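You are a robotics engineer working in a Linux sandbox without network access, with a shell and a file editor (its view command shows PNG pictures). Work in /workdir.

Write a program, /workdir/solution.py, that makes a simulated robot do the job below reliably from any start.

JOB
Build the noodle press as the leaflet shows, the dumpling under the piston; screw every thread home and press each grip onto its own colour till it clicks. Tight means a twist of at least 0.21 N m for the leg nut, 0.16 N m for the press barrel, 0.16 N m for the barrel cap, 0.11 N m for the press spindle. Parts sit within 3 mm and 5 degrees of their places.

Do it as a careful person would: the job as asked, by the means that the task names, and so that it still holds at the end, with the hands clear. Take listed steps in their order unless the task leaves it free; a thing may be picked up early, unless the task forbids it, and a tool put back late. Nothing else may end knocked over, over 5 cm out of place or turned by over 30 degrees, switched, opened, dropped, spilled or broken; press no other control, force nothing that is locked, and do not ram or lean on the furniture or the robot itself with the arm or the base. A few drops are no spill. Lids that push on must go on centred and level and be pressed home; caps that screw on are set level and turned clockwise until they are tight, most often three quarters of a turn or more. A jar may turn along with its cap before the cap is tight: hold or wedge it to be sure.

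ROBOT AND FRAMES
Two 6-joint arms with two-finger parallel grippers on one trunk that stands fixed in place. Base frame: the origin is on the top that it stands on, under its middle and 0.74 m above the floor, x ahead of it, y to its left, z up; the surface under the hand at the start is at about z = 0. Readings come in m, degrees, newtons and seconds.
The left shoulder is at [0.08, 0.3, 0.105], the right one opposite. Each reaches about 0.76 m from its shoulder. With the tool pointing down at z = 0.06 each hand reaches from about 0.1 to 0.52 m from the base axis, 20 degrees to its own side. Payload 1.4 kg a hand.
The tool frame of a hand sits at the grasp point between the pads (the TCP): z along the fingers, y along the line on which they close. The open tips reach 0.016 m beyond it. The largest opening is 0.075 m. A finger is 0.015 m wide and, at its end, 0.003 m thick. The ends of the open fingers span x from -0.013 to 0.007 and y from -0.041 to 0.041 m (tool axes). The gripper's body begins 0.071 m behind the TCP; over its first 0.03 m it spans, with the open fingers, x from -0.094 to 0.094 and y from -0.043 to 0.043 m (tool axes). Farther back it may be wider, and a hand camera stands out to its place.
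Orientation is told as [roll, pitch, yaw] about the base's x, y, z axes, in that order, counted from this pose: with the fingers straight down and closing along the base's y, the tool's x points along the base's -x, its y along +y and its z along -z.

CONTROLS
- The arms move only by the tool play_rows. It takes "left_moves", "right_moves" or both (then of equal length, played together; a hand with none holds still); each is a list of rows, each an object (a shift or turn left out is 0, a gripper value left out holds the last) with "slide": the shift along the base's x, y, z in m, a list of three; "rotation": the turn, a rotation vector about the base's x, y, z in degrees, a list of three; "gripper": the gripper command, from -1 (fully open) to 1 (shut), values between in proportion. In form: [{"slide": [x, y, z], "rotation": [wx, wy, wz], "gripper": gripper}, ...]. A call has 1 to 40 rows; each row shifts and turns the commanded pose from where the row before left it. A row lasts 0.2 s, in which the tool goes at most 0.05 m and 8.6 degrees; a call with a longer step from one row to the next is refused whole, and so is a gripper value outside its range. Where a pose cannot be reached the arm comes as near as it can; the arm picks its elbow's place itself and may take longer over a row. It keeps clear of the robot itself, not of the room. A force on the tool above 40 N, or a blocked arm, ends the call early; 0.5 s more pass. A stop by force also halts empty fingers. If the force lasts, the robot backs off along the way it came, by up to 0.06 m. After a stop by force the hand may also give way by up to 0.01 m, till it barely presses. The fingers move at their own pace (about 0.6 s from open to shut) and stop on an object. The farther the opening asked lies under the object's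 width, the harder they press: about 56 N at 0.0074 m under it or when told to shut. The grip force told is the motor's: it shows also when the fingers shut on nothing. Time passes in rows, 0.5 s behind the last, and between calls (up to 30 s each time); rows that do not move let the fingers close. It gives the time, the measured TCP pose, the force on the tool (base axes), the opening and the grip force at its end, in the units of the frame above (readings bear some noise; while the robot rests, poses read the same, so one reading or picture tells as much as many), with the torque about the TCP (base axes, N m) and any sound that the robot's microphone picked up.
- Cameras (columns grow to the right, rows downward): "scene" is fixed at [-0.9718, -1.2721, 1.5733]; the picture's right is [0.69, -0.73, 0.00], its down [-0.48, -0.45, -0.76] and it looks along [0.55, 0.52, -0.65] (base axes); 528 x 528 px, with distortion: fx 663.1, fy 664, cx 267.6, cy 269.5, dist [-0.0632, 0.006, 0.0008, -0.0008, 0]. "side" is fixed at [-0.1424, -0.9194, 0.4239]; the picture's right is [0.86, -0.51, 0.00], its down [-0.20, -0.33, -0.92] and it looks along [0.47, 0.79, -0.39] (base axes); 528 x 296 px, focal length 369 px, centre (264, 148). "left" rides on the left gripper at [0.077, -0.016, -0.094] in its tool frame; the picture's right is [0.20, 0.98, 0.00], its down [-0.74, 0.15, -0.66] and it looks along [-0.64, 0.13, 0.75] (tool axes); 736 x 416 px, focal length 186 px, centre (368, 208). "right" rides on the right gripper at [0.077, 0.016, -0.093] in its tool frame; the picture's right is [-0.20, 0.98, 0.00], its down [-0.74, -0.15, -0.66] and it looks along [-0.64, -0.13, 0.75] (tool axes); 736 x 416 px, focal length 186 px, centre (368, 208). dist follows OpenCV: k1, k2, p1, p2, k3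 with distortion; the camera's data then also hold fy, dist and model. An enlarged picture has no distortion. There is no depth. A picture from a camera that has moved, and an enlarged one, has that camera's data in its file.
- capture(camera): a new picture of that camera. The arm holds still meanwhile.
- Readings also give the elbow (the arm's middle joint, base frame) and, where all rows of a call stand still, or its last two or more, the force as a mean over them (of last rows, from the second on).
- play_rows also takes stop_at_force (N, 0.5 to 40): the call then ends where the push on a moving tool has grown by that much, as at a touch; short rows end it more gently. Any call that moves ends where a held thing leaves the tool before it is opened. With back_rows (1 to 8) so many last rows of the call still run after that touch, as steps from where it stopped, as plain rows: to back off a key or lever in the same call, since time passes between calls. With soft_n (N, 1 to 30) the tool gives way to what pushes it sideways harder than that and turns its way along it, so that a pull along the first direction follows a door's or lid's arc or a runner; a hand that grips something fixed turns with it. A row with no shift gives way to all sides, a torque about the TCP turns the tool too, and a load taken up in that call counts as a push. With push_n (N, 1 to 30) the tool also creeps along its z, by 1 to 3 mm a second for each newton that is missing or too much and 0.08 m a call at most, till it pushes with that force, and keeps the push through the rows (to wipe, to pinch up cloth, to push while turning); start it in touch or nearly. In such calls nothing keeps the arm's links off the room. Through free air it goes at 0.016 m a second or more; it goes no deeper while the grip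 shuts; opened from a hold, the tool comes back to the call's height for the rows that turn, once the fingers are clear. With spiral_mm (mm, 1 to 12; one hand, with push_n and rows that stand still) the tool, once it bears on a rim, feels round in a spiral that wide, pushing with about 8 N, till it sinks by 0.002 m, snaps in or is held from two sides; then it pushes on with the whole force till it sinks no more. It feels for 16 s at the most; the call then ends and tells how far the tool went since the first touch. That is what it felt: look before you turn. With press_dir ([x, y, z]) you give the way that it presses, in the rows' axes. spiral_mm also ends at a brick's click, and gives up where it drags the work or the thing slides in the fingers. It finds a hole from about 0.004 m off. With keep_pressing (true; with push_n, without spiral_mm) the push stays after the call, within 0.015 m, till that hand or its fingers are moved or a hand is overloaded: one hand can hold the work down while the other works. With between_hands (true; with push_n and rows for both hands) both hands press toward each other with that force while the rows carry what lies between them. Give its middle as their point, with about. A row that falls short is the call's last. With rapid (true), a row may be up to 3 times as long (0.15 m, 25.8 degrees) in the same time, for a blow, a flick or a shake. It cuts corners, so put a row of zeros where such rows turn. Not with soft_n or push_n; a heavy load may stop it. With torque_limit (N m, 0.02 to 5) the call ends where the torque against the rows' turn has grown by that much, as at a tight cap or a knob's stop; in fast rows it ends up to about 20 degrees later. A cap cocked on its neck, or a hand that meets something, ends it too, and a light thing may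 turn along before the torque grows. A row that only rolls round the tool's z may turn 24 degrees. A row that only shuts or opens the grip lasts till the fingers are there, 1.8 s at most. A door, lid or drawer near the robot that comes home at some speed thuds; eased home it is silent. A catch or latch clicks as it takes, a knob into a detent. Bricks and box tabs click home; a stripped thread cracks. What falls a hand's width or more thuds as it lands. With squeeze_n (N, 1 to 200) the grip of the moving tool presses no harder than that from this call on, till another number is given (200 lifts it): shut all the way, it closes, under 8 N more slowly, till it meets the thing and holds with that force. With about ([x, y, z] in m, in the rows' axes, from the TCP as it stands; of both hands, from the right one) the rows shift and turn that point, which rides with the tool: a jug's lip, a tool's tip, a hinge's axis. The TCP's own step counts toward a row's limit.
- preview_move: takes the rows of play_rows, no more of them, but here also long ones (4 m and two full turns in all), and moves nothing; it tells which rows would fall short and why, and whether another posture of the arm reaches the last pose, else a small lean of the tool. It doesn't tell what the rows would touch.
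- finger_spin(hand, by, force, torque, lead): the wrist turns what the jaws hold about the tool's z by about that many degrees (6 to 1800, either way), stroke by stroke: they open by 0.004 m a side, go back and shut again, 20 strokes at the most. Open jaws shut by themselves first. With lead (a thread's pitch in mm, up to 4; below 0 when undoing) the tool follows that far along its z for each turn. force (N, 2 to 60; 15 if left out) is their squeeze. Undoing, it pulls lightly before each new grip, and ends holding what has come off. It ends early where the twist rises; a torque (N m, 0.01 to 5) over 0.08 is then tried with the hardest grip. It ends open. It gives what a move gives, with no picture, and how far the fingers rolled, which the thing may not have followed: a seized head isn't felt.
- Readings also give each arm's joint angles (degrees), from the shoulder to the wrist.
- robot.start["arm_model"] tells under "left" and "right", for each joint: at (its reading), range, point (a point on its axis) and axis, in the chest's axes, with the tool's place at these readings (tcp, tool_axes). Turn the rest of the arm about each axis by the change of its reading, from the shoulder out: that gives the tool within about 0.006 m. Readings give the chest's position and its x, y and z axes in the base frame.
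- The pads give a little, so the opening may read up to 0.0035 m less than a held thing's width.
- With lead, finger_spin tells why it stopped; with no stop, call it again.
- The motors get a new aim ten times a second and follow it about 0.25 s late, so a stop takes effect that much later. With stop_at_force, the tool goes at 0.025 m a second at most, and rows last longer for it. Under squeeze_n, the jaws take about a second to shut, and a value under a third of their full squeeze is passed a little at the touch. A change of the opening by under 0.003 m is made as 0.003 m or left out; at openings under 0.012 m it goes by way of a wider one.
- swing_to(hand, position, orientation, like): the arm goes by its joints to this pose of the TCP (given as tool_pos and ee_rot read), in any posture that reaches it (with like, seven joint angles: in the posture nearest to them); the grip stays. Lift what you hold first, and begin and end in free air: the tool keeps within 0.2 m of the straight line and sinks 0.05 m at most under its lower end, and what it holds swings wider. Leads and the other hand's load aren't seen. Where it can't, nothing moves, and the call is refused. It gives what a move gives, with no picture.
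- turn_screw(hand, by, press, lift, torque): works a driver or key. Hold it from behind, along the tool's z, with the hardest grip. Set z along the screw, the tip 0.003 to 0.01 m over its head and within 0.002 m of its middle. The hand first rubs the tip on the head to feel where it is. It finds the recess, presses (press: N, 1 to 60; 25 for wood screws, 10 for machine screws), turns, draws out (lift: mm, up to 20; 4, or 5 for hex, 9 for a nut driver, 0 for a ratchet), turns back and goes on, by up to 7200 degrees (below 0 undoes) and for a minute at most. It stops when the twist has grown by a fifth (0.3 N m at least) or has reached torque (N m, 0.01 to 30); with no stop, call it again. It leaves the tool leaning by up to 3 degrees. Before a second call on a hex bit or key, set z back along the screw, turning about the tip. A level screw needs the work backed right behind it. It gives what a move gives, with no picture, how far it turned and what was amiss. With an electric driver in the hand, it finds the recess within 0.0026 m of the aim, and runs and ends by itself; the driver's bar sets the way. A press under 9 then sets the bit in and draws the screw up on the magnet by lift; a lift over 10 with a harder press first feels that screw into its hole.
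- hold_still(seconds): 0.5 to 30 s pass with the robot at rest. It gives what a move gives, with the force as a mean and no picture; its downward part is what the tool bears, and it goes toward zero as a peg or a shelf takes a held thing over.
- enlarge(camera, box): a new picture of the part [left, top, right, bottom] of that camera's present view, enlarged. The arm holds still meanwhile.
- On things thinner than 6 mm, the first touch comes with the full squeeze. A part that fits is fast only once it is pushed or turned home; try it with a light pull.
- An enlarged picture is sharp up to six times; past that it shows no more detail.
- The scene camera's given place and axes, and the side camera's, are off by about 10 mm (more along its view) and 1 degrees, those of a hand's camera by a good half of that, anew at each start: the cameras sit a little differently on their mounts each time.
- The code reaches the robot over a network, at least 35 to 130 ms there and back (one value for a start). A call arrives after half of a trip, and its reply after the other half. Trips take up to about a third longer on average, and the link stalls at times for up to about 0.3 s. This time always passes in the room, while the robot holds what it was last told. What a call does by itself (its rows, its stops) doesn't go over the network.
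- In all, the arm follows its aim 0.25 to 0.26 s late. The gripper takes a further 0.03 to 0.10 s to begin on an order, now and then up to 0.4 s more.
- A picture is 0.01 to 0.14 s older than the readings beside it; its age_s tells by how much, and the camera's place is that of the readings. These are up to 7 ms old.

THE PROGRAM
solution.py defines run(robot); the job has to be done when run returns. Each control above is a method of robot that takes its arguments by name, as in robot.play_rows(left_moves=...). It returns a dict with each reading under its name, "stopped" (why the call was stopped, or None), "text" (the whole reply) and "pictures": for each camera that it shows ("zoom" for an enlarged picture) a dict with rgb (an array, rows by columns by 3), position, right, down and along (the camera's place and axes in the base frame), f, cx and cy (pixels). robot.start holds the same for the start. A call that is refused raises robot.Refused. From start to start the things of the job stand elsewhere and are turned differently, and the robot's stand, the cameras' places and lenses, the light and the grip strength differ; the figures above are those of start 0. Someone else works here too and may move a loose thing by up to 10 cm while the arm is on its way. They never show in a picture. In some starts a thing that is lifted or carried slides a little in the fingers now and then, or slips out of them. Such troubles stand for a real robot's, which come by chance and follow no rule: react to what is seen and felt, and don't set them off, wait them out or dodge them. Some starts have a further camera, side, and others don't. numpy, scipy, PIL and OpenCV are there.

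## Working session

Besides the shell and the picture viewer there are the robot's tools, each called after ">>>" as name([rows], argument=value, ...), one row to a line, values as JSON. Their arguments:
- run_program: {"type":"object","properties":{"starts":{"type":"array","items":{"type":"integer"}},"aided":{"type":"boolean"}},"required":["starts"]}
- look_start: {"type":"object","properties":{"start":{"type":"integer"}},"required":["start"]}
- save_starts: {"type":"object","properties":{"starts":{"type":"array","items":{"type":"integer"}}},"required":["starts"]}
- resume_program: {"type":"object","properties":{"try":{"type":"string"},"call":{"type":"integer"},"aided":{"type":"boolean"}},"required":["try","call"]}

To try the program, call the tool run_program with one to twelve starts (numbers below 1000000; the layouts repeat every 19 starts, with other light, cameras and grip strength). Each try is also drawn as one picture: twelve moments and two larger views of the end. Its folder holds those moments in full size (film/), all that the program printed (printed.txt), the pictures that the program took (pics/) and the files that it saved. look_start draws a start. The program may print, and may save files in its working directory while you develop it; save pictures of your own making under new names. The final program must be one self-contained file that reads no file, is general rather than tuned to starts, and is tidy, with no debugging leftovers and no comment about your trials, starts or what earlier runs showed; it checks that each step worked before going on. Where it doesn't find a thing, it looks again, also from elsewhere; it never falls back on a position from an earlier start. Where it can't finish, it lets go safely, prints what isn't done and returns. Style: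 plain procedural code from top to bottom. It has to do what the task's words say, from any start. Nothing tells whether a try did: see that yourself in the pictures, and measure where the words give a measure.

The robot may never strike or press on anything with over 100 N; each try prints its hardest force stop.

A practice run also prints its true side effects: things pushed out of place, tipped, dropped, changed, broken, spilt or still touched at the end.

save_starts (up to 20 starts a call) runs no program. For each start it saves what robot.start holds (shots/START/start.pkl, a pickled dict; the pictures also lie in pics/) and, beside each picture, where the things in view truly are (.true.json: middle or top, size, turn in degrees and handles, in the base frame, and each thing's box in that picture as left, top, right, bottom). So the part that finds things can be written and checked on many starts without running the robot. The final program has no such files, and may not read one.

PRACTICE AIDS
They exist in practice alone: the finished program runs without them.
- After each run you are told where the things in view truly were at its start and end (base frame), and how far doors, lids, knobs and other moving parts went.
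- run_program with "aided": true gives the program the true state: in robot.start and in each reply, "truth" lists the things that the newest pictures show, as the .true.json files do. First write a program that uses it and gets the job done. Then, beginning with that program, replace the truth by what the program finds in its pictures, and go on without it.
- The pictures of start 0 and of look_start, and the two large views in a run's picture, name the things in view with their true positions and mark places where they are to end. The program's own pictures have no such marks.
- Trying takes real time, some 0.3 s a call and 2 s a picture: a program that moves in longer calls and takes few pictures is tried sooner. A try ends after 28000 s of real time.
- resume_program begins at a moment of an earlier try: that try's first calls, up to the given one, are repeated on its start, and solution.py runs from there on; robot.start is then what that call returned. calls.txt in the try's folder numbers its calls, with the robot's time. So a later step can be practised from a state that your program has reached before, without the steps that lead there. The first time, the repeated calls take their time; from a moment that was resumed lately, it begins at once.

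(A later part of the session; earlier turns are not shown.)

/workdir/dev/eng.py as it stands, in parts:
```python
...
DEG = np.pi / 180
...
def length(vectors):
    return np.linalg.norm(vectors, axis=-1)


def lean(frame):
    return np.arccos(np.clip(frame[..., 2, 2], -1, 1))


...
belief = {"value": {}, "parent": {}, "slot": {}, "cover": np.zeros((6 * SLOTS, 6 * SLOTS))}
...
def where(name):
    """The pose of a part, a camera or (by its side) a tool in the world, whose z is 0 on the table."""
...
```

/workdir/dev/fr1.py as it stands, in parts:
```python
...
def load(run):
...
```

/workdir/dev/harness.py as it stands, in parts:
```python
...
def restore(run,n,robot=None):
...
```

>>> run_program(starts=[1,13,15,16,18,10], aided=true)

```text
start 1: the program ran to its end; ended at 1404 s after 1503 calls; force stops 0; side effects: none; picture: runs/103_start1/film.png
truly, at the start (base frame, m): press base middle [0.33, 0.227, 0.018], turned -90.0 degrees; noodle dish middle [0.086, 0.532, 0.014], turned 18.0 degrees; press leg middle [0.493, 0.078, 0.054], turned -106.0 degrees; press leg middle [0.48, 0.03, 0.054], turned -106.0 degrees; press leg middle [0.466, -0.018, 0.054], turned -106.0 degrees; press top plate middle [0.398, 0.486, 0.009], turned -20.0 degrees; noodle die middle [0.152, 0.097, 0.008], turned 25.0 degrees; rice dumpling middle [0.482, 0.177, 0.018], turned -75.0 degrees; press piston middle [0.252, -0.169, 0.015], turned -20.0 degrees; leg nut middle [0.405, -0.14, 0.007], turned 93.0 degrees; leg nut middle [0.183, -0.036, 0.007], turned 163.0 degrees; leg nut middle [0.302, 0.04, 0.007], turned -86.0 degrees; press barrel middle [0.322, 0.705, 0.039], turned -150.0 degrees; barrel cap middle [0.102, 0.003, 0.014], turned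 93.0 degrees; press spindle middle [0.449, -0.076, 0.046], turned -16.0 degrees; red spindle grip middle [0.237, 0.378, 0.011], turned -88.0 degrees
truly, at the end (base frame, m): press base middle [0.33, 0.227, 0.018], turned -90.0 degrees; noodle dish middle [0.086, 0.532, 0.014], turned 18.0 degrees; press leg middle [0.493, 0.078, 0.054], turned -106.0 degrees; press leg middle [0.48, 0.03, 0.054], turned -106.0 degrees; press leg middle [0.466, -0.018, 0.054], turned -106.0 degrees; press top plate middle [0.398, 0.486, 0.009], turned -20.0 degrees; noodle die middle [0.146, 0.092, 0.008], turned 31.0 degrees; rice dumpling middle [0.188, 0.286, 0.018], turned -62.0 degrees; press piston middle [0.252, -0.169, 0.015], turned -20.0 degrees; leg nut middle [0.405, -0.14, 0.007], turned 93.0 degrees; leg nut middle [0.183, -0.036, 0.007], turned 163.0 degrees; leg nut middle [0.302, 0.04, 0.007], turned -86.0 degrees; press barrel middle [0.322, 0.705, 0.039], turned -150.0 degrees; barrel cap middle [0.102, 0.003, 0.014], turned 93.0 degrees; press spindle middle [0.449, -0.076, 0.046], turned -16.0 degrees; red spindle grip middle [0.237, 0.378, 0.011], turned -88.0 degrees
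33 drops

start 13: the program ran to its end; ended at 1630 s after 1630 calls; force stops 0; side effects: none; picture: runs/103_start13/film.png
truly, at the start (base frame, m): press base middle [0.41, 0.203, 0.018], turned 2.0 degrees; noodle dish middle [0.098, 0.457, 0.014], turned -113.0 degrees; press leg middle [0.492, 0.044, 0.054], turned -108.0 degrees; press leg middle [0.476, -0.003, 0.054], turned -108.0 degrees; press leg middle [0.46, -0.051, 0.054], turned -108.0 degrees; press top plate middle [0.345, 0.42, 0.009], turned -90.0 degrees; noodle die middle [0.197, 0.111, 0.008], turned -75.0 degrees; rice dumpling middle [0.315, 0.58, 0.018], turned -165.0 degrees; press piston middle [0.281, -0.081, 0.015], turned -49.0 degrees; leg nut middle [0.461, -0.217, 0.007], turned -82.0 degrees; leg nut middle [0.193, 0.251, 0.007], turned -65.0 degrees; leg nut middle [0.368, 0.0, 0.007], turned -144.0 degrees; press barrel middle [0.5, 0.609, 0.039], turned 149.0 degrees; barrel cap middle [0.193, -0.284, 0.014], turned -89.0 degrees; press spindle middle [0.441, -0.107, 0.046], turned -18.0 degrees; red spindle grip middle [0.275, 0.123, 0.011], turned -4.0 degrees
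truly, at the end (base frame, m): press base middle [0.41, 0.203, 0.018], turned 2.0 degrees; noodle dish middle [0.098, 0.457, 0.014], turned -113.0 degrees; press leg middle [0.492, 0.044, 0.054], turned -108.0 degrees; press leg middle [0.476, -0.003, 0.054], turned -108.0 degrees; press leg middle [0.46, -0.051, 0.054], turned -108.0 degrees; press top plate middle [0.345, 0.42, 0.009], turned -90.0 degrees; noodle die middle [0.216, 0.109, 0.008], turned -28.0 degrees; rice dumpling middle [0.088, 0.133, 0.018], turned 91.0 degrees; press piston middle [0.281, -0.081, 0.015], turned -49.0 degrees; leg nut middle [0.461, -0.217, 0.007], turned -82.0 degrees; leg nut middle [0.193, 0.251, 0.007], turned -65.0 degrees; leg nut middle [0.368, 0.0, 0.007], turned -144.0 degrees; press barrel middle [0.5, 0.609, 0.039], turned 149.0 degrees; barrel cap middle [0.193, -0.284, 0.014], turned -89.0 degrees; press spindle middle [0.441, -0.107, 0.046], turned -18.0 degrees; red spindle grip middle [0.298, 0.166, 0.01], turned -103.0 degrees
35 drops

start 15: the program ran to its end; ended at 1617 s after 1558 calls; force stops 0; side effects: none; picture: runs/103_start15/film.png
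truly, at the start (base frame, m): press base middle [0.335, 0.25, 0.018], turned -90.0 degrees; noodle dish middle [0.171, 0.58, 0.014], turned -158.0 degrees; press leg middle [0.487, 0.092, 0.054], turned -89.0 degrees; press leg middle [0.488, 0.042, 0.054], turned -89.0 degrees; press leg middle [0.489, -0.008, 0.054], turned -89.0 degrees; press top plate middle [0.345, 0.47, 0.009], turned -90.0 degrees; noodle die middle [0.341, -0.018, 0.008], turned 161.0 degrees; rice dumpling middle [0.226, 0.403, 0.018], turned -22.0 degrees; press piston middle [0.174, 0.179, 0.015], turned -65.0 degrees; leg nut middle [0.287, 0.053, 0.007], turned 158.0 degrees; leg nut middle [0.47, 0.231, 0.007], turned -160.0 degrees; press barrel middle [0.424, 0.656, 0.039], turned 137.0 degrees; barrel cap middle [0.069, -0.126, 0.014], turned -13.0 degrees; press spindle middle [0.491, -0.068, 0.046], turned 1.0 degrees; red spindle grip middle [0.331, -0.198, 0.011], turned -123.0 degrees; green spindle grip middle [0.117, 0.003, 0.011], turned 35.0 degrees
truly, at the end (base frame, m): press base middle [0.335, 0.25, 0.018], turned -90.0 degrees; noodle dish middle [0.171, 0.58, 0.014], turned -158.0 degrees; press leg middle [0.487, 0.092, 0.054], turned -89.0 degrees; press leg middle [0.488, 0.042, 0.054], turned -89.0 degrees; press leg middle [0.489, -0.008, 0.054], turned -89.0 degrees; press top plate middle [0.345, 0.47, 0.009], turned -90.0 degrees; noodle die middle [0.355, -0.006, 0.008], turned 162.0 degrees; rice dumpling middle [0.356, -0.007, 0.021], turned 31.0 degrees; press piston middle [0.174, 0.179, 0.015], turned -65.0 degrees; leg nut middle [0.285, 0.053, 0.007], turned 157.0 degrees; leg nut middle [0.47, 0.231, 0.007], turned -160.0 degrees; press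 barrel middle [0.424, 0.656, 0.039], turned 137.0 degrees; barrel cap middle [0.069, -0.126, 0.014], turned -13.0 degrees; press spindle middle [0.491, -0.068, 0.046], turned 1.0 degrees; red spindle grip middle [0.331, -0.198, 0.011], turned -123.0 degrees; green spindle grip middle [0.117, 0.003, 0.011], turned 35.0 degrees
34 drops

start 16: the program ran to its end; ended at 970 s after 989 calls; force stops 1, the hardest at 40 N; side effects: none; picture: runs/103_start16/film.png
truly, at the start (base frame, m): press base middle [0.338, -0.25, 0.018], turned -87.0 degrees; noodle dish middle [0.279, 0.199, 0.014], turned 140.0 degrees; press leg middle [0.459, -0.447, 0.054], turned -86.0 degrees; press leg middle [0.463, -0.497, 0.054], turned -86.0 degrees; press leg middle [0.467, -0.547, 0.054], turned -86.0 degrees; press top plate middle [0.328, -0.036, 0.009], turned -80.0 degrees; noodle die middle [0.261, -0.461, 0.008], turned 72.0 degrees; rice dumpling middle [0.119, -0.173, 0.018], turned 42.0 degrees; press piston middle [0.126, -0.402, 0.015], turned -60.0 degrees; leg nut middle [0.506, -0.267, 0.007], turned -43.0 degrees; leg nut middle [0.167, -0.303, 0.007], turned -76.0 degrees; leg nut middle [0.35, -0.584, 0.007], turned -104.0 degrees; press barrel middle [0.648, 0.05, 0.039], turned 48.0 degrees; barrel cap middle [0.429, -0.684, 0.014], turned 5.0 degrees; press spindle middle [0.471, -0.607, 0.046], turned 4.0 degrees; red spindle grip middle [0.202, -0.699, 0.011], turned -52.0 degrees
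truly, at the end (base frame, m): press base middle [0.338, -0.25, 0.018], turned -87.0 degrees; noodle dish middle [0.279, 0.199, 0.014], turned 140.0 degrees; press leg middle [0.459, -0.447, 0.054], turned -86.0 degrees; press leg middle [0.463, -0.497, 0.054], turned -86.0 degrees; press leg middle [0.467, -0.547, 0.054], turned -86.0 degrees; press top plate middle [0.328, -0.036, 0.009], turned -80.0 degrees; noodle die middle [0.267, -0.464, 0.008], turned 69.0 degrees; rice dumpling middle [0.119, -0.327, 0.021], turned -59.0 degrees; press piston middle [0.126, -0.406, 0.015], turned -60.0 degrees; leg nut middle [0.506, -0.267, 0.007], turned -43.0 degrees; leg nut middle [0.167, -0.303, 0.007], turned -76.0 degrees; leg nut middle [0.35, -0.584, 0.007], turned -104.0 degrees; press barrel middle [0.648, 0.05, 0.039], turned 48.0 degrees; barrel cap middle [0.429, -0.684, 0.014], turned 5.0 degrees; press spindle middle [0.471, -0.607, 0.046], turned 4.0 degrees; red spindle grip middle [0.202, -0.699, 0.011], turned -52.0 degrees
23 drops

start 18: the program ran to its end; ended at 531 s after 440 calls; force stops 0; side effects: np dough on the floor; picture: runs/103_start18/film.png
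truly, at the start (base frame, m): press base middle [0.214, -0.101, 0.018], turned 78.0 degrees; noodle dish middle [0.336, 0.39, 0.014], turned -66.0 degrees; press leg middle [0.455, -0.185, 0.054], turned -105.0 degrees; press leg middle [0.442, -0.233, 0.054], turned -105.0 degrees; press leg middle [0.429, -0.281, 0.054], turned -105.0 degrees; press top plate middle [0.295, 0.12, 0.009], turned -90.0 degrees; noodle die middle [0.205, -0.521, 0.008], turned 76.0 degrees; rice dumpling middle [0.13, 0.089, 0.018], turned 65.0 degrees; press piston middle [0.43, -0.473, 0.015], turned -93.0 degrees; leg nut middle [0.258, -0.274, 0.007], turned 68.0 degrees; leg nut middle [0.267, -0.385, 0.007], turned 166.0 degrees; leg nut middle [0.337, -0.402, 0.007], turned -169.0 degrees; press barrel middle [0.523, 0.24, 0.039], turned -21.0 degrees; barrel cap middle [0.114, -0.496, 0.014], turned -118.0 degrees; press spindle middle [0.413, -0.339, 0.046], turned -15.0 degrees; red spindle grip middle [0.264, -0.435, 0.011], turned -73.0 degrees
truly, at the end (base frame, m): press base middle [0.214, -0.101, 0.018], turned 78.0 degrees; noodle dish middle [0.336, 0.39, 0.014], turned -66.0 degrees; press leg middle [0.455, -0.185, 0.054], turned -105.0 degrees; press leg middle [0.442, -0.233, 0.054], turned -105.0 degrees; press leg middle [0.429, -0.281, 0.054], turned -105.0 degrees; press top plate middle [0.295, 0.12, 0.009], turned -90.0 degrees; noodle die middle [0.076, -0.601, 0.008], turned -29.0 degrees; rice dumpling middle [0.155, -0.691, -0.722], turned 12.0 degrees; press piston middle [0.43, -0.473, 0.015], turned -93.0 degrees; leg nut middle [0.258, -0.274, 0.007], turned 68.0 degrees; leg nut middle [0.267, -0.385, 0.007], turned 166.0 degrees; leg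 nut middle [0.337, -0.402, 0.007], turned -169.0 degrees; press barrel middle [0.523, 0.24, 0.039], turned -21.0 degrees; barrel cap middle [0.114, -0.496, 0.014], turned -118.0 degrees; press spindle middle [0.413, -0.339, 0.046], turned -15.0 degrees; red spindle grip middle [0.264, -0.435, 0.011], turned -73.0 degrees
2 drops

start 10: the program ran to its end; ended at 1298 s after 1466 calls; force stops 0; side effects: np dough broken; picture: runs/103_start10/film.png
truly, at the start (base frame, m): press base middle [0.337, 0.294, 0.018], turned -94.0 degrees; noodle dish middle [0.32, 0.724, 0.014], turned -78.0 degrees; press leg middle [0.444, 0.122, 0.054], turned -92.0 degrees; press leg middle [0.442, 0.072, 0.054], turned -92.0 degrees; press leg middle [0.44, 0.022, 0.054], turned -92.0 degrees; press top plate middle [0.264, 0.514, 0.009], turned -75.0 degrees; noodle die middle [0.235, 0.09, 0.008], turned 77.0 degrees; rice dumpling middle [0.425, 0.45, 0.018], turned 50.0 degrees; press piston middle [0.308, -0.237, 0.015], turned -94.0 degrees; leg nut middle [0.471, -0.103, 0.007], turned -20.0 degrees; leg nut middle [0.336, -0.137, 0.007], turned 100.0 degrees; press barrel middle [0.452, 0.749, 0.039], turned 156.0 degrees; barrel cap middle [0.299, -0.06, 0.014], turned 97.0 degrees; press spindle middle [0.438, -0.038, 0.046], turned -2.0 degrees; red spindle grip middle [0.552, -0.008, 0.011], turned 152.0 degrees; green spindle grip middle [0.124, 0.006, 0.011], turned 46.0 degrees
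truly, at the end (base frame, m): press base middle [0.337, 0.294, 0.018], turned -94.0 degrees; noodle dish middle [0.32, 0.724, 0.014], turned -78.0 degrees; press leg middle [0.444, 0.122, 0.054], turned -92.0 degrees; press leg middle [0.442, 0.072, 0.054], turned -92.0 degrees; press leg middle [0.44, 0.022, 0.054], turned -92.0 degrees; press top plate middle [0.264, 0.514, 0.009], turned -75.0 degrees; noodle die middle [0.23, 0.108, 0.008], turned 74.0 degrees; rice dumpling middle [0.336, 0.115, 0.019], turned -103.0 degrees; press piston middle [0.308, -0.237, 0.015], turned -94.0 degrees; leg nut middle [0.471, -0.103, 0.007], turned -20.0 degrees; leg nut middle [0.336, -0.137, 0.007], turned 100.0 degrees; leg nut middle [0.221, -0.131, 0.007], turned 137.0 degrees; press barrel middle [0.452, 0.749, 0.039], turned 156.0 degrees; barrel cap middle [0.299, -0.06, 0.014], turned 97.0 degrees; press spindle middle [0.438, -0.038, 0.046], turned -2.0 degrees; red spindle grip middle [0.552, -0.008, 0.011], turned 152.0 degrees
25 drops
```

```bash
cd /workdir && cat > dev/dropstat.py <<'E'
import sys,pickle,glob,numpy as np
D=[d|{'run':f.split('/')[-2]} for r in sys.argv[1:] for f in glob.glob(f'/workdir/runs/{r}*/drops.pkl') for d in pickle.load(open(f,'rb'))]
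for d in D:
    d['m']=(d['b']-d['a'])[:2]; d['off']=np.hypot(*(d['b']-d['d1'])[:2]); d['mv']=np.hypot(*d['m']); d['flat']=d['b'][4]<3 and abs(d['b'][2]-21)<2
def row(k,S):
    if S: print(k,'n',len(S),'clean(<1.5)',sum(d['mv']<1.5 and d['flat'] for d in S),'moved>2.5',sum(d['mv']>2.5 and d['flat'] for d in S),'off>3',sum(d['off']>3 and d['flat'] for d in S),'tumbled',sum(not d['flat'] for d in S),'bias x %.1f y %.1f'%(np.median([d['m']@d['x'] for d in S]),np.median([d['m']@d['y'] for d in S])))
for key in ('h','extra','tilt','run'):
    for v in sorted({d[key] for d in D}): row(f'{key}={v}',[d for d in D if d[key]==v])
for e in sorted({d['extra'] for d in D}):
    for h in sorted({d['h'] for d in D}): row(f'extra {e} h {h}',[d for d in D if d['h']==h and d['extra']==e])
for t in range(4): row(f'true tilt {t}',[d for d in D if min(d['a'][4],3)==t])
for lo in range(22,36,2): row(f'pad {lo}',[d for d in D if lo<=d['pad'][2]<lo+2])
F=[d for d in D if d['flat']]; e=np.array([d['v']-(d['b']-d['d1'])[:2] for d in F]); print('vision err',np.nanstd(e,0))
E
python dev/dropstat.py 103; grep -h trouble runs/103*/trace.txt | sort | uniq -c | sort -rn | head
```

```text
h=25 n 24 clean(<1.5) 6 moved>2.5 5 off>3 6 tumbled 11 bias x 0.0 y 0.0
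h=27 n 35 clean(<1.5) 11 moved>2.5 2 off>3 2 tumbled 20 bias x 0.0 y 0.1
h=29 n 47 clean(<1.5) 16 moved>2.5 4 off>3 3 tumbled 24 bias x 0.0 y 0.0
h=31 n 46 clean(<1.5) 12 moved>2.5 7 off>3 3 tumbled 22 bias x 0.0 y 0.0
extra=4.5 n 92 clean(<1.5) 31 moved>2.5 13 off>3 11 tumbled 44 bias x 0.0 y 0.0
extra=20.0 n 60 clean(<1.5) 14 moved>2.5 5 off>3 3 tumbled 33 bias x 0.0 y 0.0
tilt=22 n 74 clean(<1.5) 24 moved>2.5 9 off>3 8 tumbled 35 bias x 0.0 y 0.0
tilt=37 n 78 clean(<1.5) 21 moved>2.5 9 off>3 6 tumbled 42 bias x 0.0 y 0.0
run=103_start1 n 33 clean(<1.5) 16 moved>2.5 7 off>3 3 tumbled 8 bias x 0.0 y 0.0
run=103_start10 n 25 clean(<1.5) 8 moved>2.5 2 off>3 2 tumbled 13 bias x 0.0 y 0.0
run=103_start13 n 35 clean(<1.5) 4 moved>2.5 1 off>3 1 tumbled 25 bias x 0.0 y 0.0
run=103_start15 n 34 clean(<1.5) 6 moved>2.5 3 off>3 3 tumbled 23 bias x 0.0 y 0.0
run=103_start16 n 23 clean(<1.5) 10 moved>2.5 5 off>3 5 tumbled 7 bias x 0.0 y 0.0
run=103_start18 n 2 clean(<1.5) 1 moved>2.5 0 off>3 0 tumbled 1 bias x -82.9 y -65.5
extra 4.5 h 25 n 14 clean(<1.5) 4 moved>2.5 3 off>3 4 tumbled 6 bias x 0.0 y -0.3
extra 4.5 h 27 n 21 clean(<1.5) 6 moved>2.5 2 off>3 2 tumbled 12 bias x 0.0 y 0.9
extra 4.5 h 29 n 29 clean(<1.5) 12 moved>2.5 4 off>3 3 tumbled 12 bias x 0.0 y 0.0
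extra 4.5 h 31 n 28 clean(<1.5) 9 moved>2.5 4 off>3 2 tumbled 14 bias x 0.0 y 0.0
extra 20.0 h 25 n 10 clean(<1.5) 2 moved>2.5 2 off>3 2 tumbled 5 bias x -0.4 y 0.0
extra 20.0 h 27 n 14 clean(<1.5) 5 moved>2.5 0 off>3 0 tumbled 8 bias x 0.0 y 0.0
extra 20.0 h 29 n 18 clean(<1.5) 4 moved>2.5 0 off>3 0 tumbled 12 bias x 0.0 y 0.0
extra 20.0 h 31 n 18 clean(<1.5) 3 moved>2.5 3 off>3 1 tumbled 8 bias x 0.0 y 0.0
true tilt 0 n 82 clean(<1.5) 41 moved>2.5 15 off>3 13 tumbled 15 bias x 0.0 y 0.0
true tilt 1 n 16 clean(<1.5) 4 moved>2.5 3 off>3 1 tumbled 8 bias x 0.0 y -0.7
true tilt 2 n 1 clean(<1.5) 0 moved>2.5 0 off>3 0 tumbled 1 bias x 120.5 y -59.7
true tilt 3 n 53 clean(<1.5) 0 moved>2.5 0 off>3 0 tumbled 53 bias x 0.0 y 0.0
pad 22 n 7 clean(<1.5) 2 moved>2.5 2 off>3 2 tumbled 3 bias x 0.0 y -0.6
pad 24 n 18 clean(<1.5) 2 moved>2.5 3 off>3 4 tumbled 11 bias x 0.1 y 0.1
pad 26 n 41 clean(<1.5) 15 moved>2.5 5 off>3 4 tumbled 19 bias x 0.0 y 0.0
pad 28 n 35 clean(<1.5) 15 moved>2.5 2 off>3 0 tumbled 14 bias x 0.0 y 0.0
pad 30 n 25 clean(<1.5) 4 moved>2.5 4 off>3 3 tumbled 13 bias x 0.0 y 0.0
pad 32 n 1 clean(<1.5) 1 moved>2.5 0 off>3 0 tumbled 0 bias x 0.0 y 0.0
vision err [0.46934032 0.49196748]
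     29 trouble it is no longer where it was
     23 trouble it is not where it was put
     19 trouble the fingers did not close on it
     10 trouble what was taken for it is something else
     10 trouble it was not found
      5 trouble something is in the hand's way
      3 trouble it slipped out of the hand
      1 trouble the hand met something
      1 trouble no grasp was found
      1 trouble its place can't be reached with this grasp
```

```bash
cd /workdir && sed -i "s/^for d in D:$/for d in D:\n    for k in 'ab': d[k][4]=min(d[k][4],180-d[k][4])/" dev/dropstat.py && python dev/dropstat.py 103; grep -h "DROP\|trouble" runs/103_start10/trace.txt | cut -c1-150 | head -50
```

```text
h=25 n 24 clean(<1.5) 10 moved>2.5 6 off>3 7 tumbled 4 bias x 0.0 y 0.0
h=27 n 35 clean(<1.5) 16 moved>2.5 2 off>3 2 tumbled 15 bias x 0.0 y 0.1
h=29 n 47 clean(<1.5) 21 moved>2.5 4 off>3 7 tumbled 15 bias x 0.0 y 0.0
h=31 n 46 clean(<1.5) 17 moved>2.5 11 off>3 6 tumbled 13 bias x 0.0 y 0.0
extra=4.5 n 92 clean(<1.5) 42 moved>2.5 16 off>3 15 tumbled 26 bias x 0.0 y 0.0
extra=20.0 n 60 clean(<1.5) 22 moved>2.5 7 off>3 7 tumbled 21 bias x 0.0 y 0.0
tilt=22 n 74 clean(<1.5) 33 moved>2.5 10 off>3 10 tumbled 22 bias x 0.0 y 0.0
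tilt=37 n 78 clean(<1.5) 31 moved>2.5 13 off>3 12 tumbled 25 bias x 0.0 y 0.0
run=103_start1 n 33 clean(<1.5) 16 moved>2.5 7 off>3 3 tumbled 7 bias x 0.0 y 0.0
run=103_start10 n 25 clean(<1.5) 9 moved>2.5 2 off>3 4 tumbled 10 bias x 0.0 y 0.0
run=103_start13 n 35 clean(<1.5) 9 moved>2.5 4 off>3 5 tumbled 15 bias x 0.0 y 0.0
run=103_start15 n 34 clean(<1.5) 19 moved>2.5 5 off>3 5 tumbled 7 bias x 0.0 y 0.0
run=103_start16 n 23 clean(<1.5) 10 moved>2.5 5 off>3 5 tumbled 7 bias x 0.0 y 0.0
run=103_start18 n 2 clean(<1.5) 1 moved>2.5 0 off>3 0 tumbled 1 bias x -82.9 y -65.5
extra 4.5 h 25 n 14 clean(<1.5) 6 moved>2.5 4 off>3 5 tumbled 1 bias x 0.0 y -0.3
extra 4.5 h 27 n 21 clean(<1.5) 9 moved>2.5 2 off>3 2 tumbled 9 bias x 0.0 y 0.9
extra 4.5 h 29 n 29 clean(<1.5) 14 moved>2.5 4 off>3 4 tumbled 8 bias x 0.0 y 0.0
extra 4.5 h 31 n 28 clean(<1.5) 13 moved>2.5 6 off>3 4 tumbled 8 bias x 0.0 y 0.0
extra 20.0 h 25 n 10 clean(<1.5) 4 moved>2.5 2 off>3 2 tumbled 3 bias x -0.4 y 0.0
extra 20.0 h 27 n 14 clean(<1.5) 7 moved>2.5 0 off>3 0 tumbled 6 bias x 0.0 y 0.0
extra 20.0 h 29 n 18 clean(<1.5) 7 moved>2.5 0 off>3 3 tumbled 7 bias x 0.0 y 0.0
extra 20.0 h 31 n 18 clean(<1.5) 4 moved>2.5 5 off>3 2 tumbled 5 bias x 0.0 y 0.0
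true tilt 0 n 116 clean(<1.5) 57 moved>2.5 19 off>3 18 tumbled 24 bias x 0.0 y 0.0
true tilt 1 n 29 clean(<1.5) 7 moved>2.5 4 off>3 4 tumbled 16 bias x 0.0 y -0.8
true tilt 2 n 1 clean(<1.5) 0 moved>2.5 0 off>3 0 tumbled 1 bias x 120.5 y -59.7
true tilt 3 n 6 clean(<1.5) 0 moved>2.5 0 off>3 0 tumbled 6 bias x 84.5 y -1.6
pad 22 n 7 clean(<1.5) 3 moved>2.5 3 off>3 3 tumbled 1 bias x 0.0 y -0.6
pad 24 n 18 clean(<1.5) 5 moved>2.5 3 off>3 4 tumbled 6 bias x 0.1 y 0.1
pad 26 n 41 clean(<1.5) 20 moved>2.5 5 off>3 6 tumbled 13 bias x 0.0 y 0.0
pad 28 n 35 clean(<1.5) 17 moved>2.5 4 off>3 2 tumbled 9 bias x 0.0 y 0.0
pad 30 n 25 clean(<1.5) 7 moved>2.5 6 off>3 5 tumbled 7 bias x 0.0 y 0.0
pad 32 n 1 clean(<1.5) 1 moved>2.5 0 off>3 0 tumbled 0 bias x 0.0 y 0.0
vision err [0.55423027 0.52277069]
DROP 27 20.0 37 [  0.   0. -57.   0.   0.] [   0.   -1.   13. -120.    0.] [ 0.4 -0.8]
DROP 29 4.5 22 [ -1.   0. -55.   0.   0.] [ -1.   0.  13. -76.   0.] [-0.4 -0.1]
DROP 31 20.0 22 [ -2.   0. -53.   6.   0.] [  0.  -1.  13. -53.   0.] [-0.3 -0.7]
DROP 29 4.5 22 [-111.   76.  -56.  -82.   -2.] [-112.   74.   10. -160.    0.] [-0. -0.]
trouble it is no longer where it was
DROP 25 4.5 22 [ -2.  -1. -60.   0.   0.] [  -3.   -2.   13. -211.    0.] [-2.8 -1.9]
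DROP 27 4.5 22 [  3.   0. -57.   0.   0.] [   3.   -1.   13. -196.    0.] [ 2.6 -1. ]
DROP 31 4.5 22 [  0.   0. -54.   0.   0.] [   0.   -2.   13. -184.    0.] [-0.2 -1.5]
DROP 27 20.0 22 [  0.   0. -57.   0.   0.] [   0.    0.   13. -187.    0.] [ 0.4 -1.1]
DROP 31 20.0 37 [ -3.   4. -55. -22.  -1.] [  -2.    2.   13. -225.    0.] [-1.1  1.3]
DROP 27 4.5 22 [151.  -8. -61.   4.  -1.] [ 150.   -8.   10. -216.    0.] [-6.4  6.9]
trouble it is no longer where it was
DROP 25 4.5 37 [  0.   0. -61.   0.   0.] [   0.    0.   13. -238.    0.] [0.2 0.1]
DROP 29 4.5 22 [  0.   0. -56.   0.  -1.] [  -1.    1.   13. -250.    0.] [-0.3 -0.1]
DROP 27 4.5 37 [  3.  -3. -52.   3.  37.] [   4.   -3.   19. -202.   38.] [0. 0.]
trouble it is no longer where it was
trouble what was taken for it is something else
trouble it was not found
trouble it was not found
trouble it was not found
trouble it was not found
trouble it was not found
trouble it was not found
trouble what was taken for it is something else
trouble what was taken for it is something else
DROP 29 4.5 22 [  1.  -1. -56.   0.   0.] [   1.   -1.   13. -104.    0.] [ 0.2 -0.8]
DROP 31 20.0 37 [  0.   0. -53.   0.  -1.] [   1.    0.   13. -107.    0.] [ 0.6 -0.3]
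DROP 31 4.5 22 [  0. -60. -57.  94. 178.] [  1. -60.  10. -28. 179.] [-2.2  8.5]
trouble it is no longer where it was
DROP 29 4.5 22 [ -2.  -1. -56.  -1.   0.] [ -1.   0.  13. -20. 180.] [-0.8 -0.2]
DROP 29 4.5 37 [  61.  -87.  -59.  -56. -179.] [ 61. -87.  10. -74.   0.] [-0. -0.]
trouble it is no longer where it was
trouble it is no longer where it was
DROP 31 20.0 37 [  0.   3. -52.   2.  93.] [  1.   1.  15. -75.  94.] [-0.  0.]
trouble it is not where it was put
trouble the fingers did not close on it
trouble something is in the hand's way
trouble something is in the hand's way
trouble something is in the hand's way
DROP 31 4.5 37 [ -9. -28. -54. 171.   4.] [ -2.  -4.  14. -19.  94.] [0.7 4.1]
DROP 31 20.0 22 [  8.  -2. -54. -57.   8.] [   3.    3.   15. -127.   94.] [ 0. -0.]
trouble it is not where it was put
DROP 29 4.5 22 [-140.   19.  -58.  -69.    0.] [-141.   19.   10. -238.  179.] [-0. -0.]
trouble it is not where it was put
DROP 29 20.0 37 [  0.   0. -59.   0.   1.] [  -4.    2.   12. -243.  180.] [-1.3  0.6]
DROP 29 20.0 22 [ -1.  -2. -59.   0.   1.] [ -3.   1.  12.  93. 180.] [-4.8  2.5]
DROP 27 4.5 22 [112.   7. -61.  45. -78.] [ 110.    7.   12. -206.  101.] [-5.8  7.1]
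trouble it is no longer where it was
```

```bash
cd /workdir
cat > dev/duvis.py <<'E'
from harness import *
import glob,re
for run in sys.argv[1:]:
  for d in sorted(glob.glob('/workdir/runs/%s*'%run)):
    try: log=pickle.load(open(d+'/log.pkl','rb')); ns=[int(re.findall(r'\d+',l)[0]) for l in open(d+'/trace.txt') if l.startswith('==') and ' dumpling ' in l]
    except Exception: continue
    for n in ns:
        restore(d.split('/')[-1]+'/../'+d.split('/')[-1],n) if 0 else None
        s=pickle.load(open(d+'/ck_%d.pkl'%n,'rb')); belief.update(s['belief'])
        if 'dumpling' not in s['parts'] or belief['parent']['dumpling']!='barrel': continue
        T=[{t['name']:np.array(t['centre']) for t in r.get('truth') or []} for k,c,kw,r in log if k>=n]
        o=np.mean([(t['rice dumpling']-t['press barrel'])[:2] for t in T if 'rice dumpling' in t and 'press barrel' in t][:60],0)*1000
        v=(where('dumpling')-where('barrel'))[:2,3]*1000
        m=[l for l in open(d+'/matches.txt') if l.startswith('[%d]'%n)]
        print(d.split('/')[-1],'truth',o.round(1),'belief',v.round(1),'%.1f %.1f'%(length(o),length(v)),'tilt %.1f'%(lean(belief['value']['dumpling'])/DEG),re.findall(r'dumpling \S+',m[0]) if m else '')
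E
cd dev && python duvis.py 066 069 09 100 101 102
```

```text
066_start3 truth [1. 0.] belief [0.6 0.3] 1.0 0.6 tilt 0.0 ['dumpling 1.00']
069_start5 truth [-2.  2.] belief [-2.3  2.4] 2.8 3.3 tilt 0.1 ['dumpling 0.92']
091_start9 truth [0. 0.] belief [-0.1 -0.2] 0.0 0.2 tilt 0.2 ['dumpling 1.00']
095_start10 truth [0. 0.] belief [0.4 0.4] 0.0 0.5 tilt 0.0 ['dumpling 1.00']
095_start13 truth [ 0.6 -1. ] belief [ 0.9 -0.9] 1.1 1.3 tilt 0.0 ['dumpling 1.00']
096_start15 truth [0. 1.] belief [-0.   0.5] 1.0 0.5 tilt 0.1 ['dumpling 1.00']
097_start11 truth [-3.  2.] belief [-3.1  2. ] 3.6 3.6 tilt 0.1 ['dumpling 1.00']
100_start17 truth [ 2. -1.] belief [ 1.9 -1.6] 2.2 2.5 tilt 0.1 ['dumpling 1.00']
100_start18 truth [0. 0.] belief [0.1 0.1] 0.0 0.1 tilt 0.1 ['dumpling 1.00']
101_start0 truth [ 0. -2.] belief [ 0.5 -1.8] 2.0 1.9 tilt 0.1 ['dumpling 1.00']
101_start12 truth [-2.  0.] belief [-2.2 -0.1] 2.0 2.2 tilt 0.2 ['dumpling 0.97']
101_start8 truth [ 3. -2.] belief [ 2.3 -1.9] 3.6 3.0 tilt 0.0 ['dumpling 1.00']
102_start1 truth [ 3. -1.] belief [ 3.1 -0.8] 3.2 3.2 tilt 0.2 ['dumpling 1.00']
102_start12 truth [0. 0.] belief [-0.2 -0.3] 0.0 0.4 tilt 0.1 ['dumpling 0.99']
102_start13 truth [1. 1.] belief [1.  0.2] 1.4 1.0 tilt 0.0 ['dumpling 1.00']
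102_start14 truth [0. 0.] belief [-0.8 -0.2] 0.0 0.8 tilt 0.0 ['dumpling 0.94']
102_start16 truth [ 0.  -0.5] belief [ 0.4 -0.3] 0.5 0.5 tilt 0.0 ['dumpling 1.00']
102_start18 truth [ 1. -1.] belief [ 0.4 -1. ] 1.4 1.1 tilt 0.1 ['dumpling 1.00']
102_start2 truth [0. 0.] belief [-0.8 -0.1] 0.0 0.8 tilt 0.0 ['dumpling 0.93']
102_start9 truth [-3.  0.] belief [-2.9  0.1] 3.0 2.9 tilt 0.1 ['dumpling 0.95']
```

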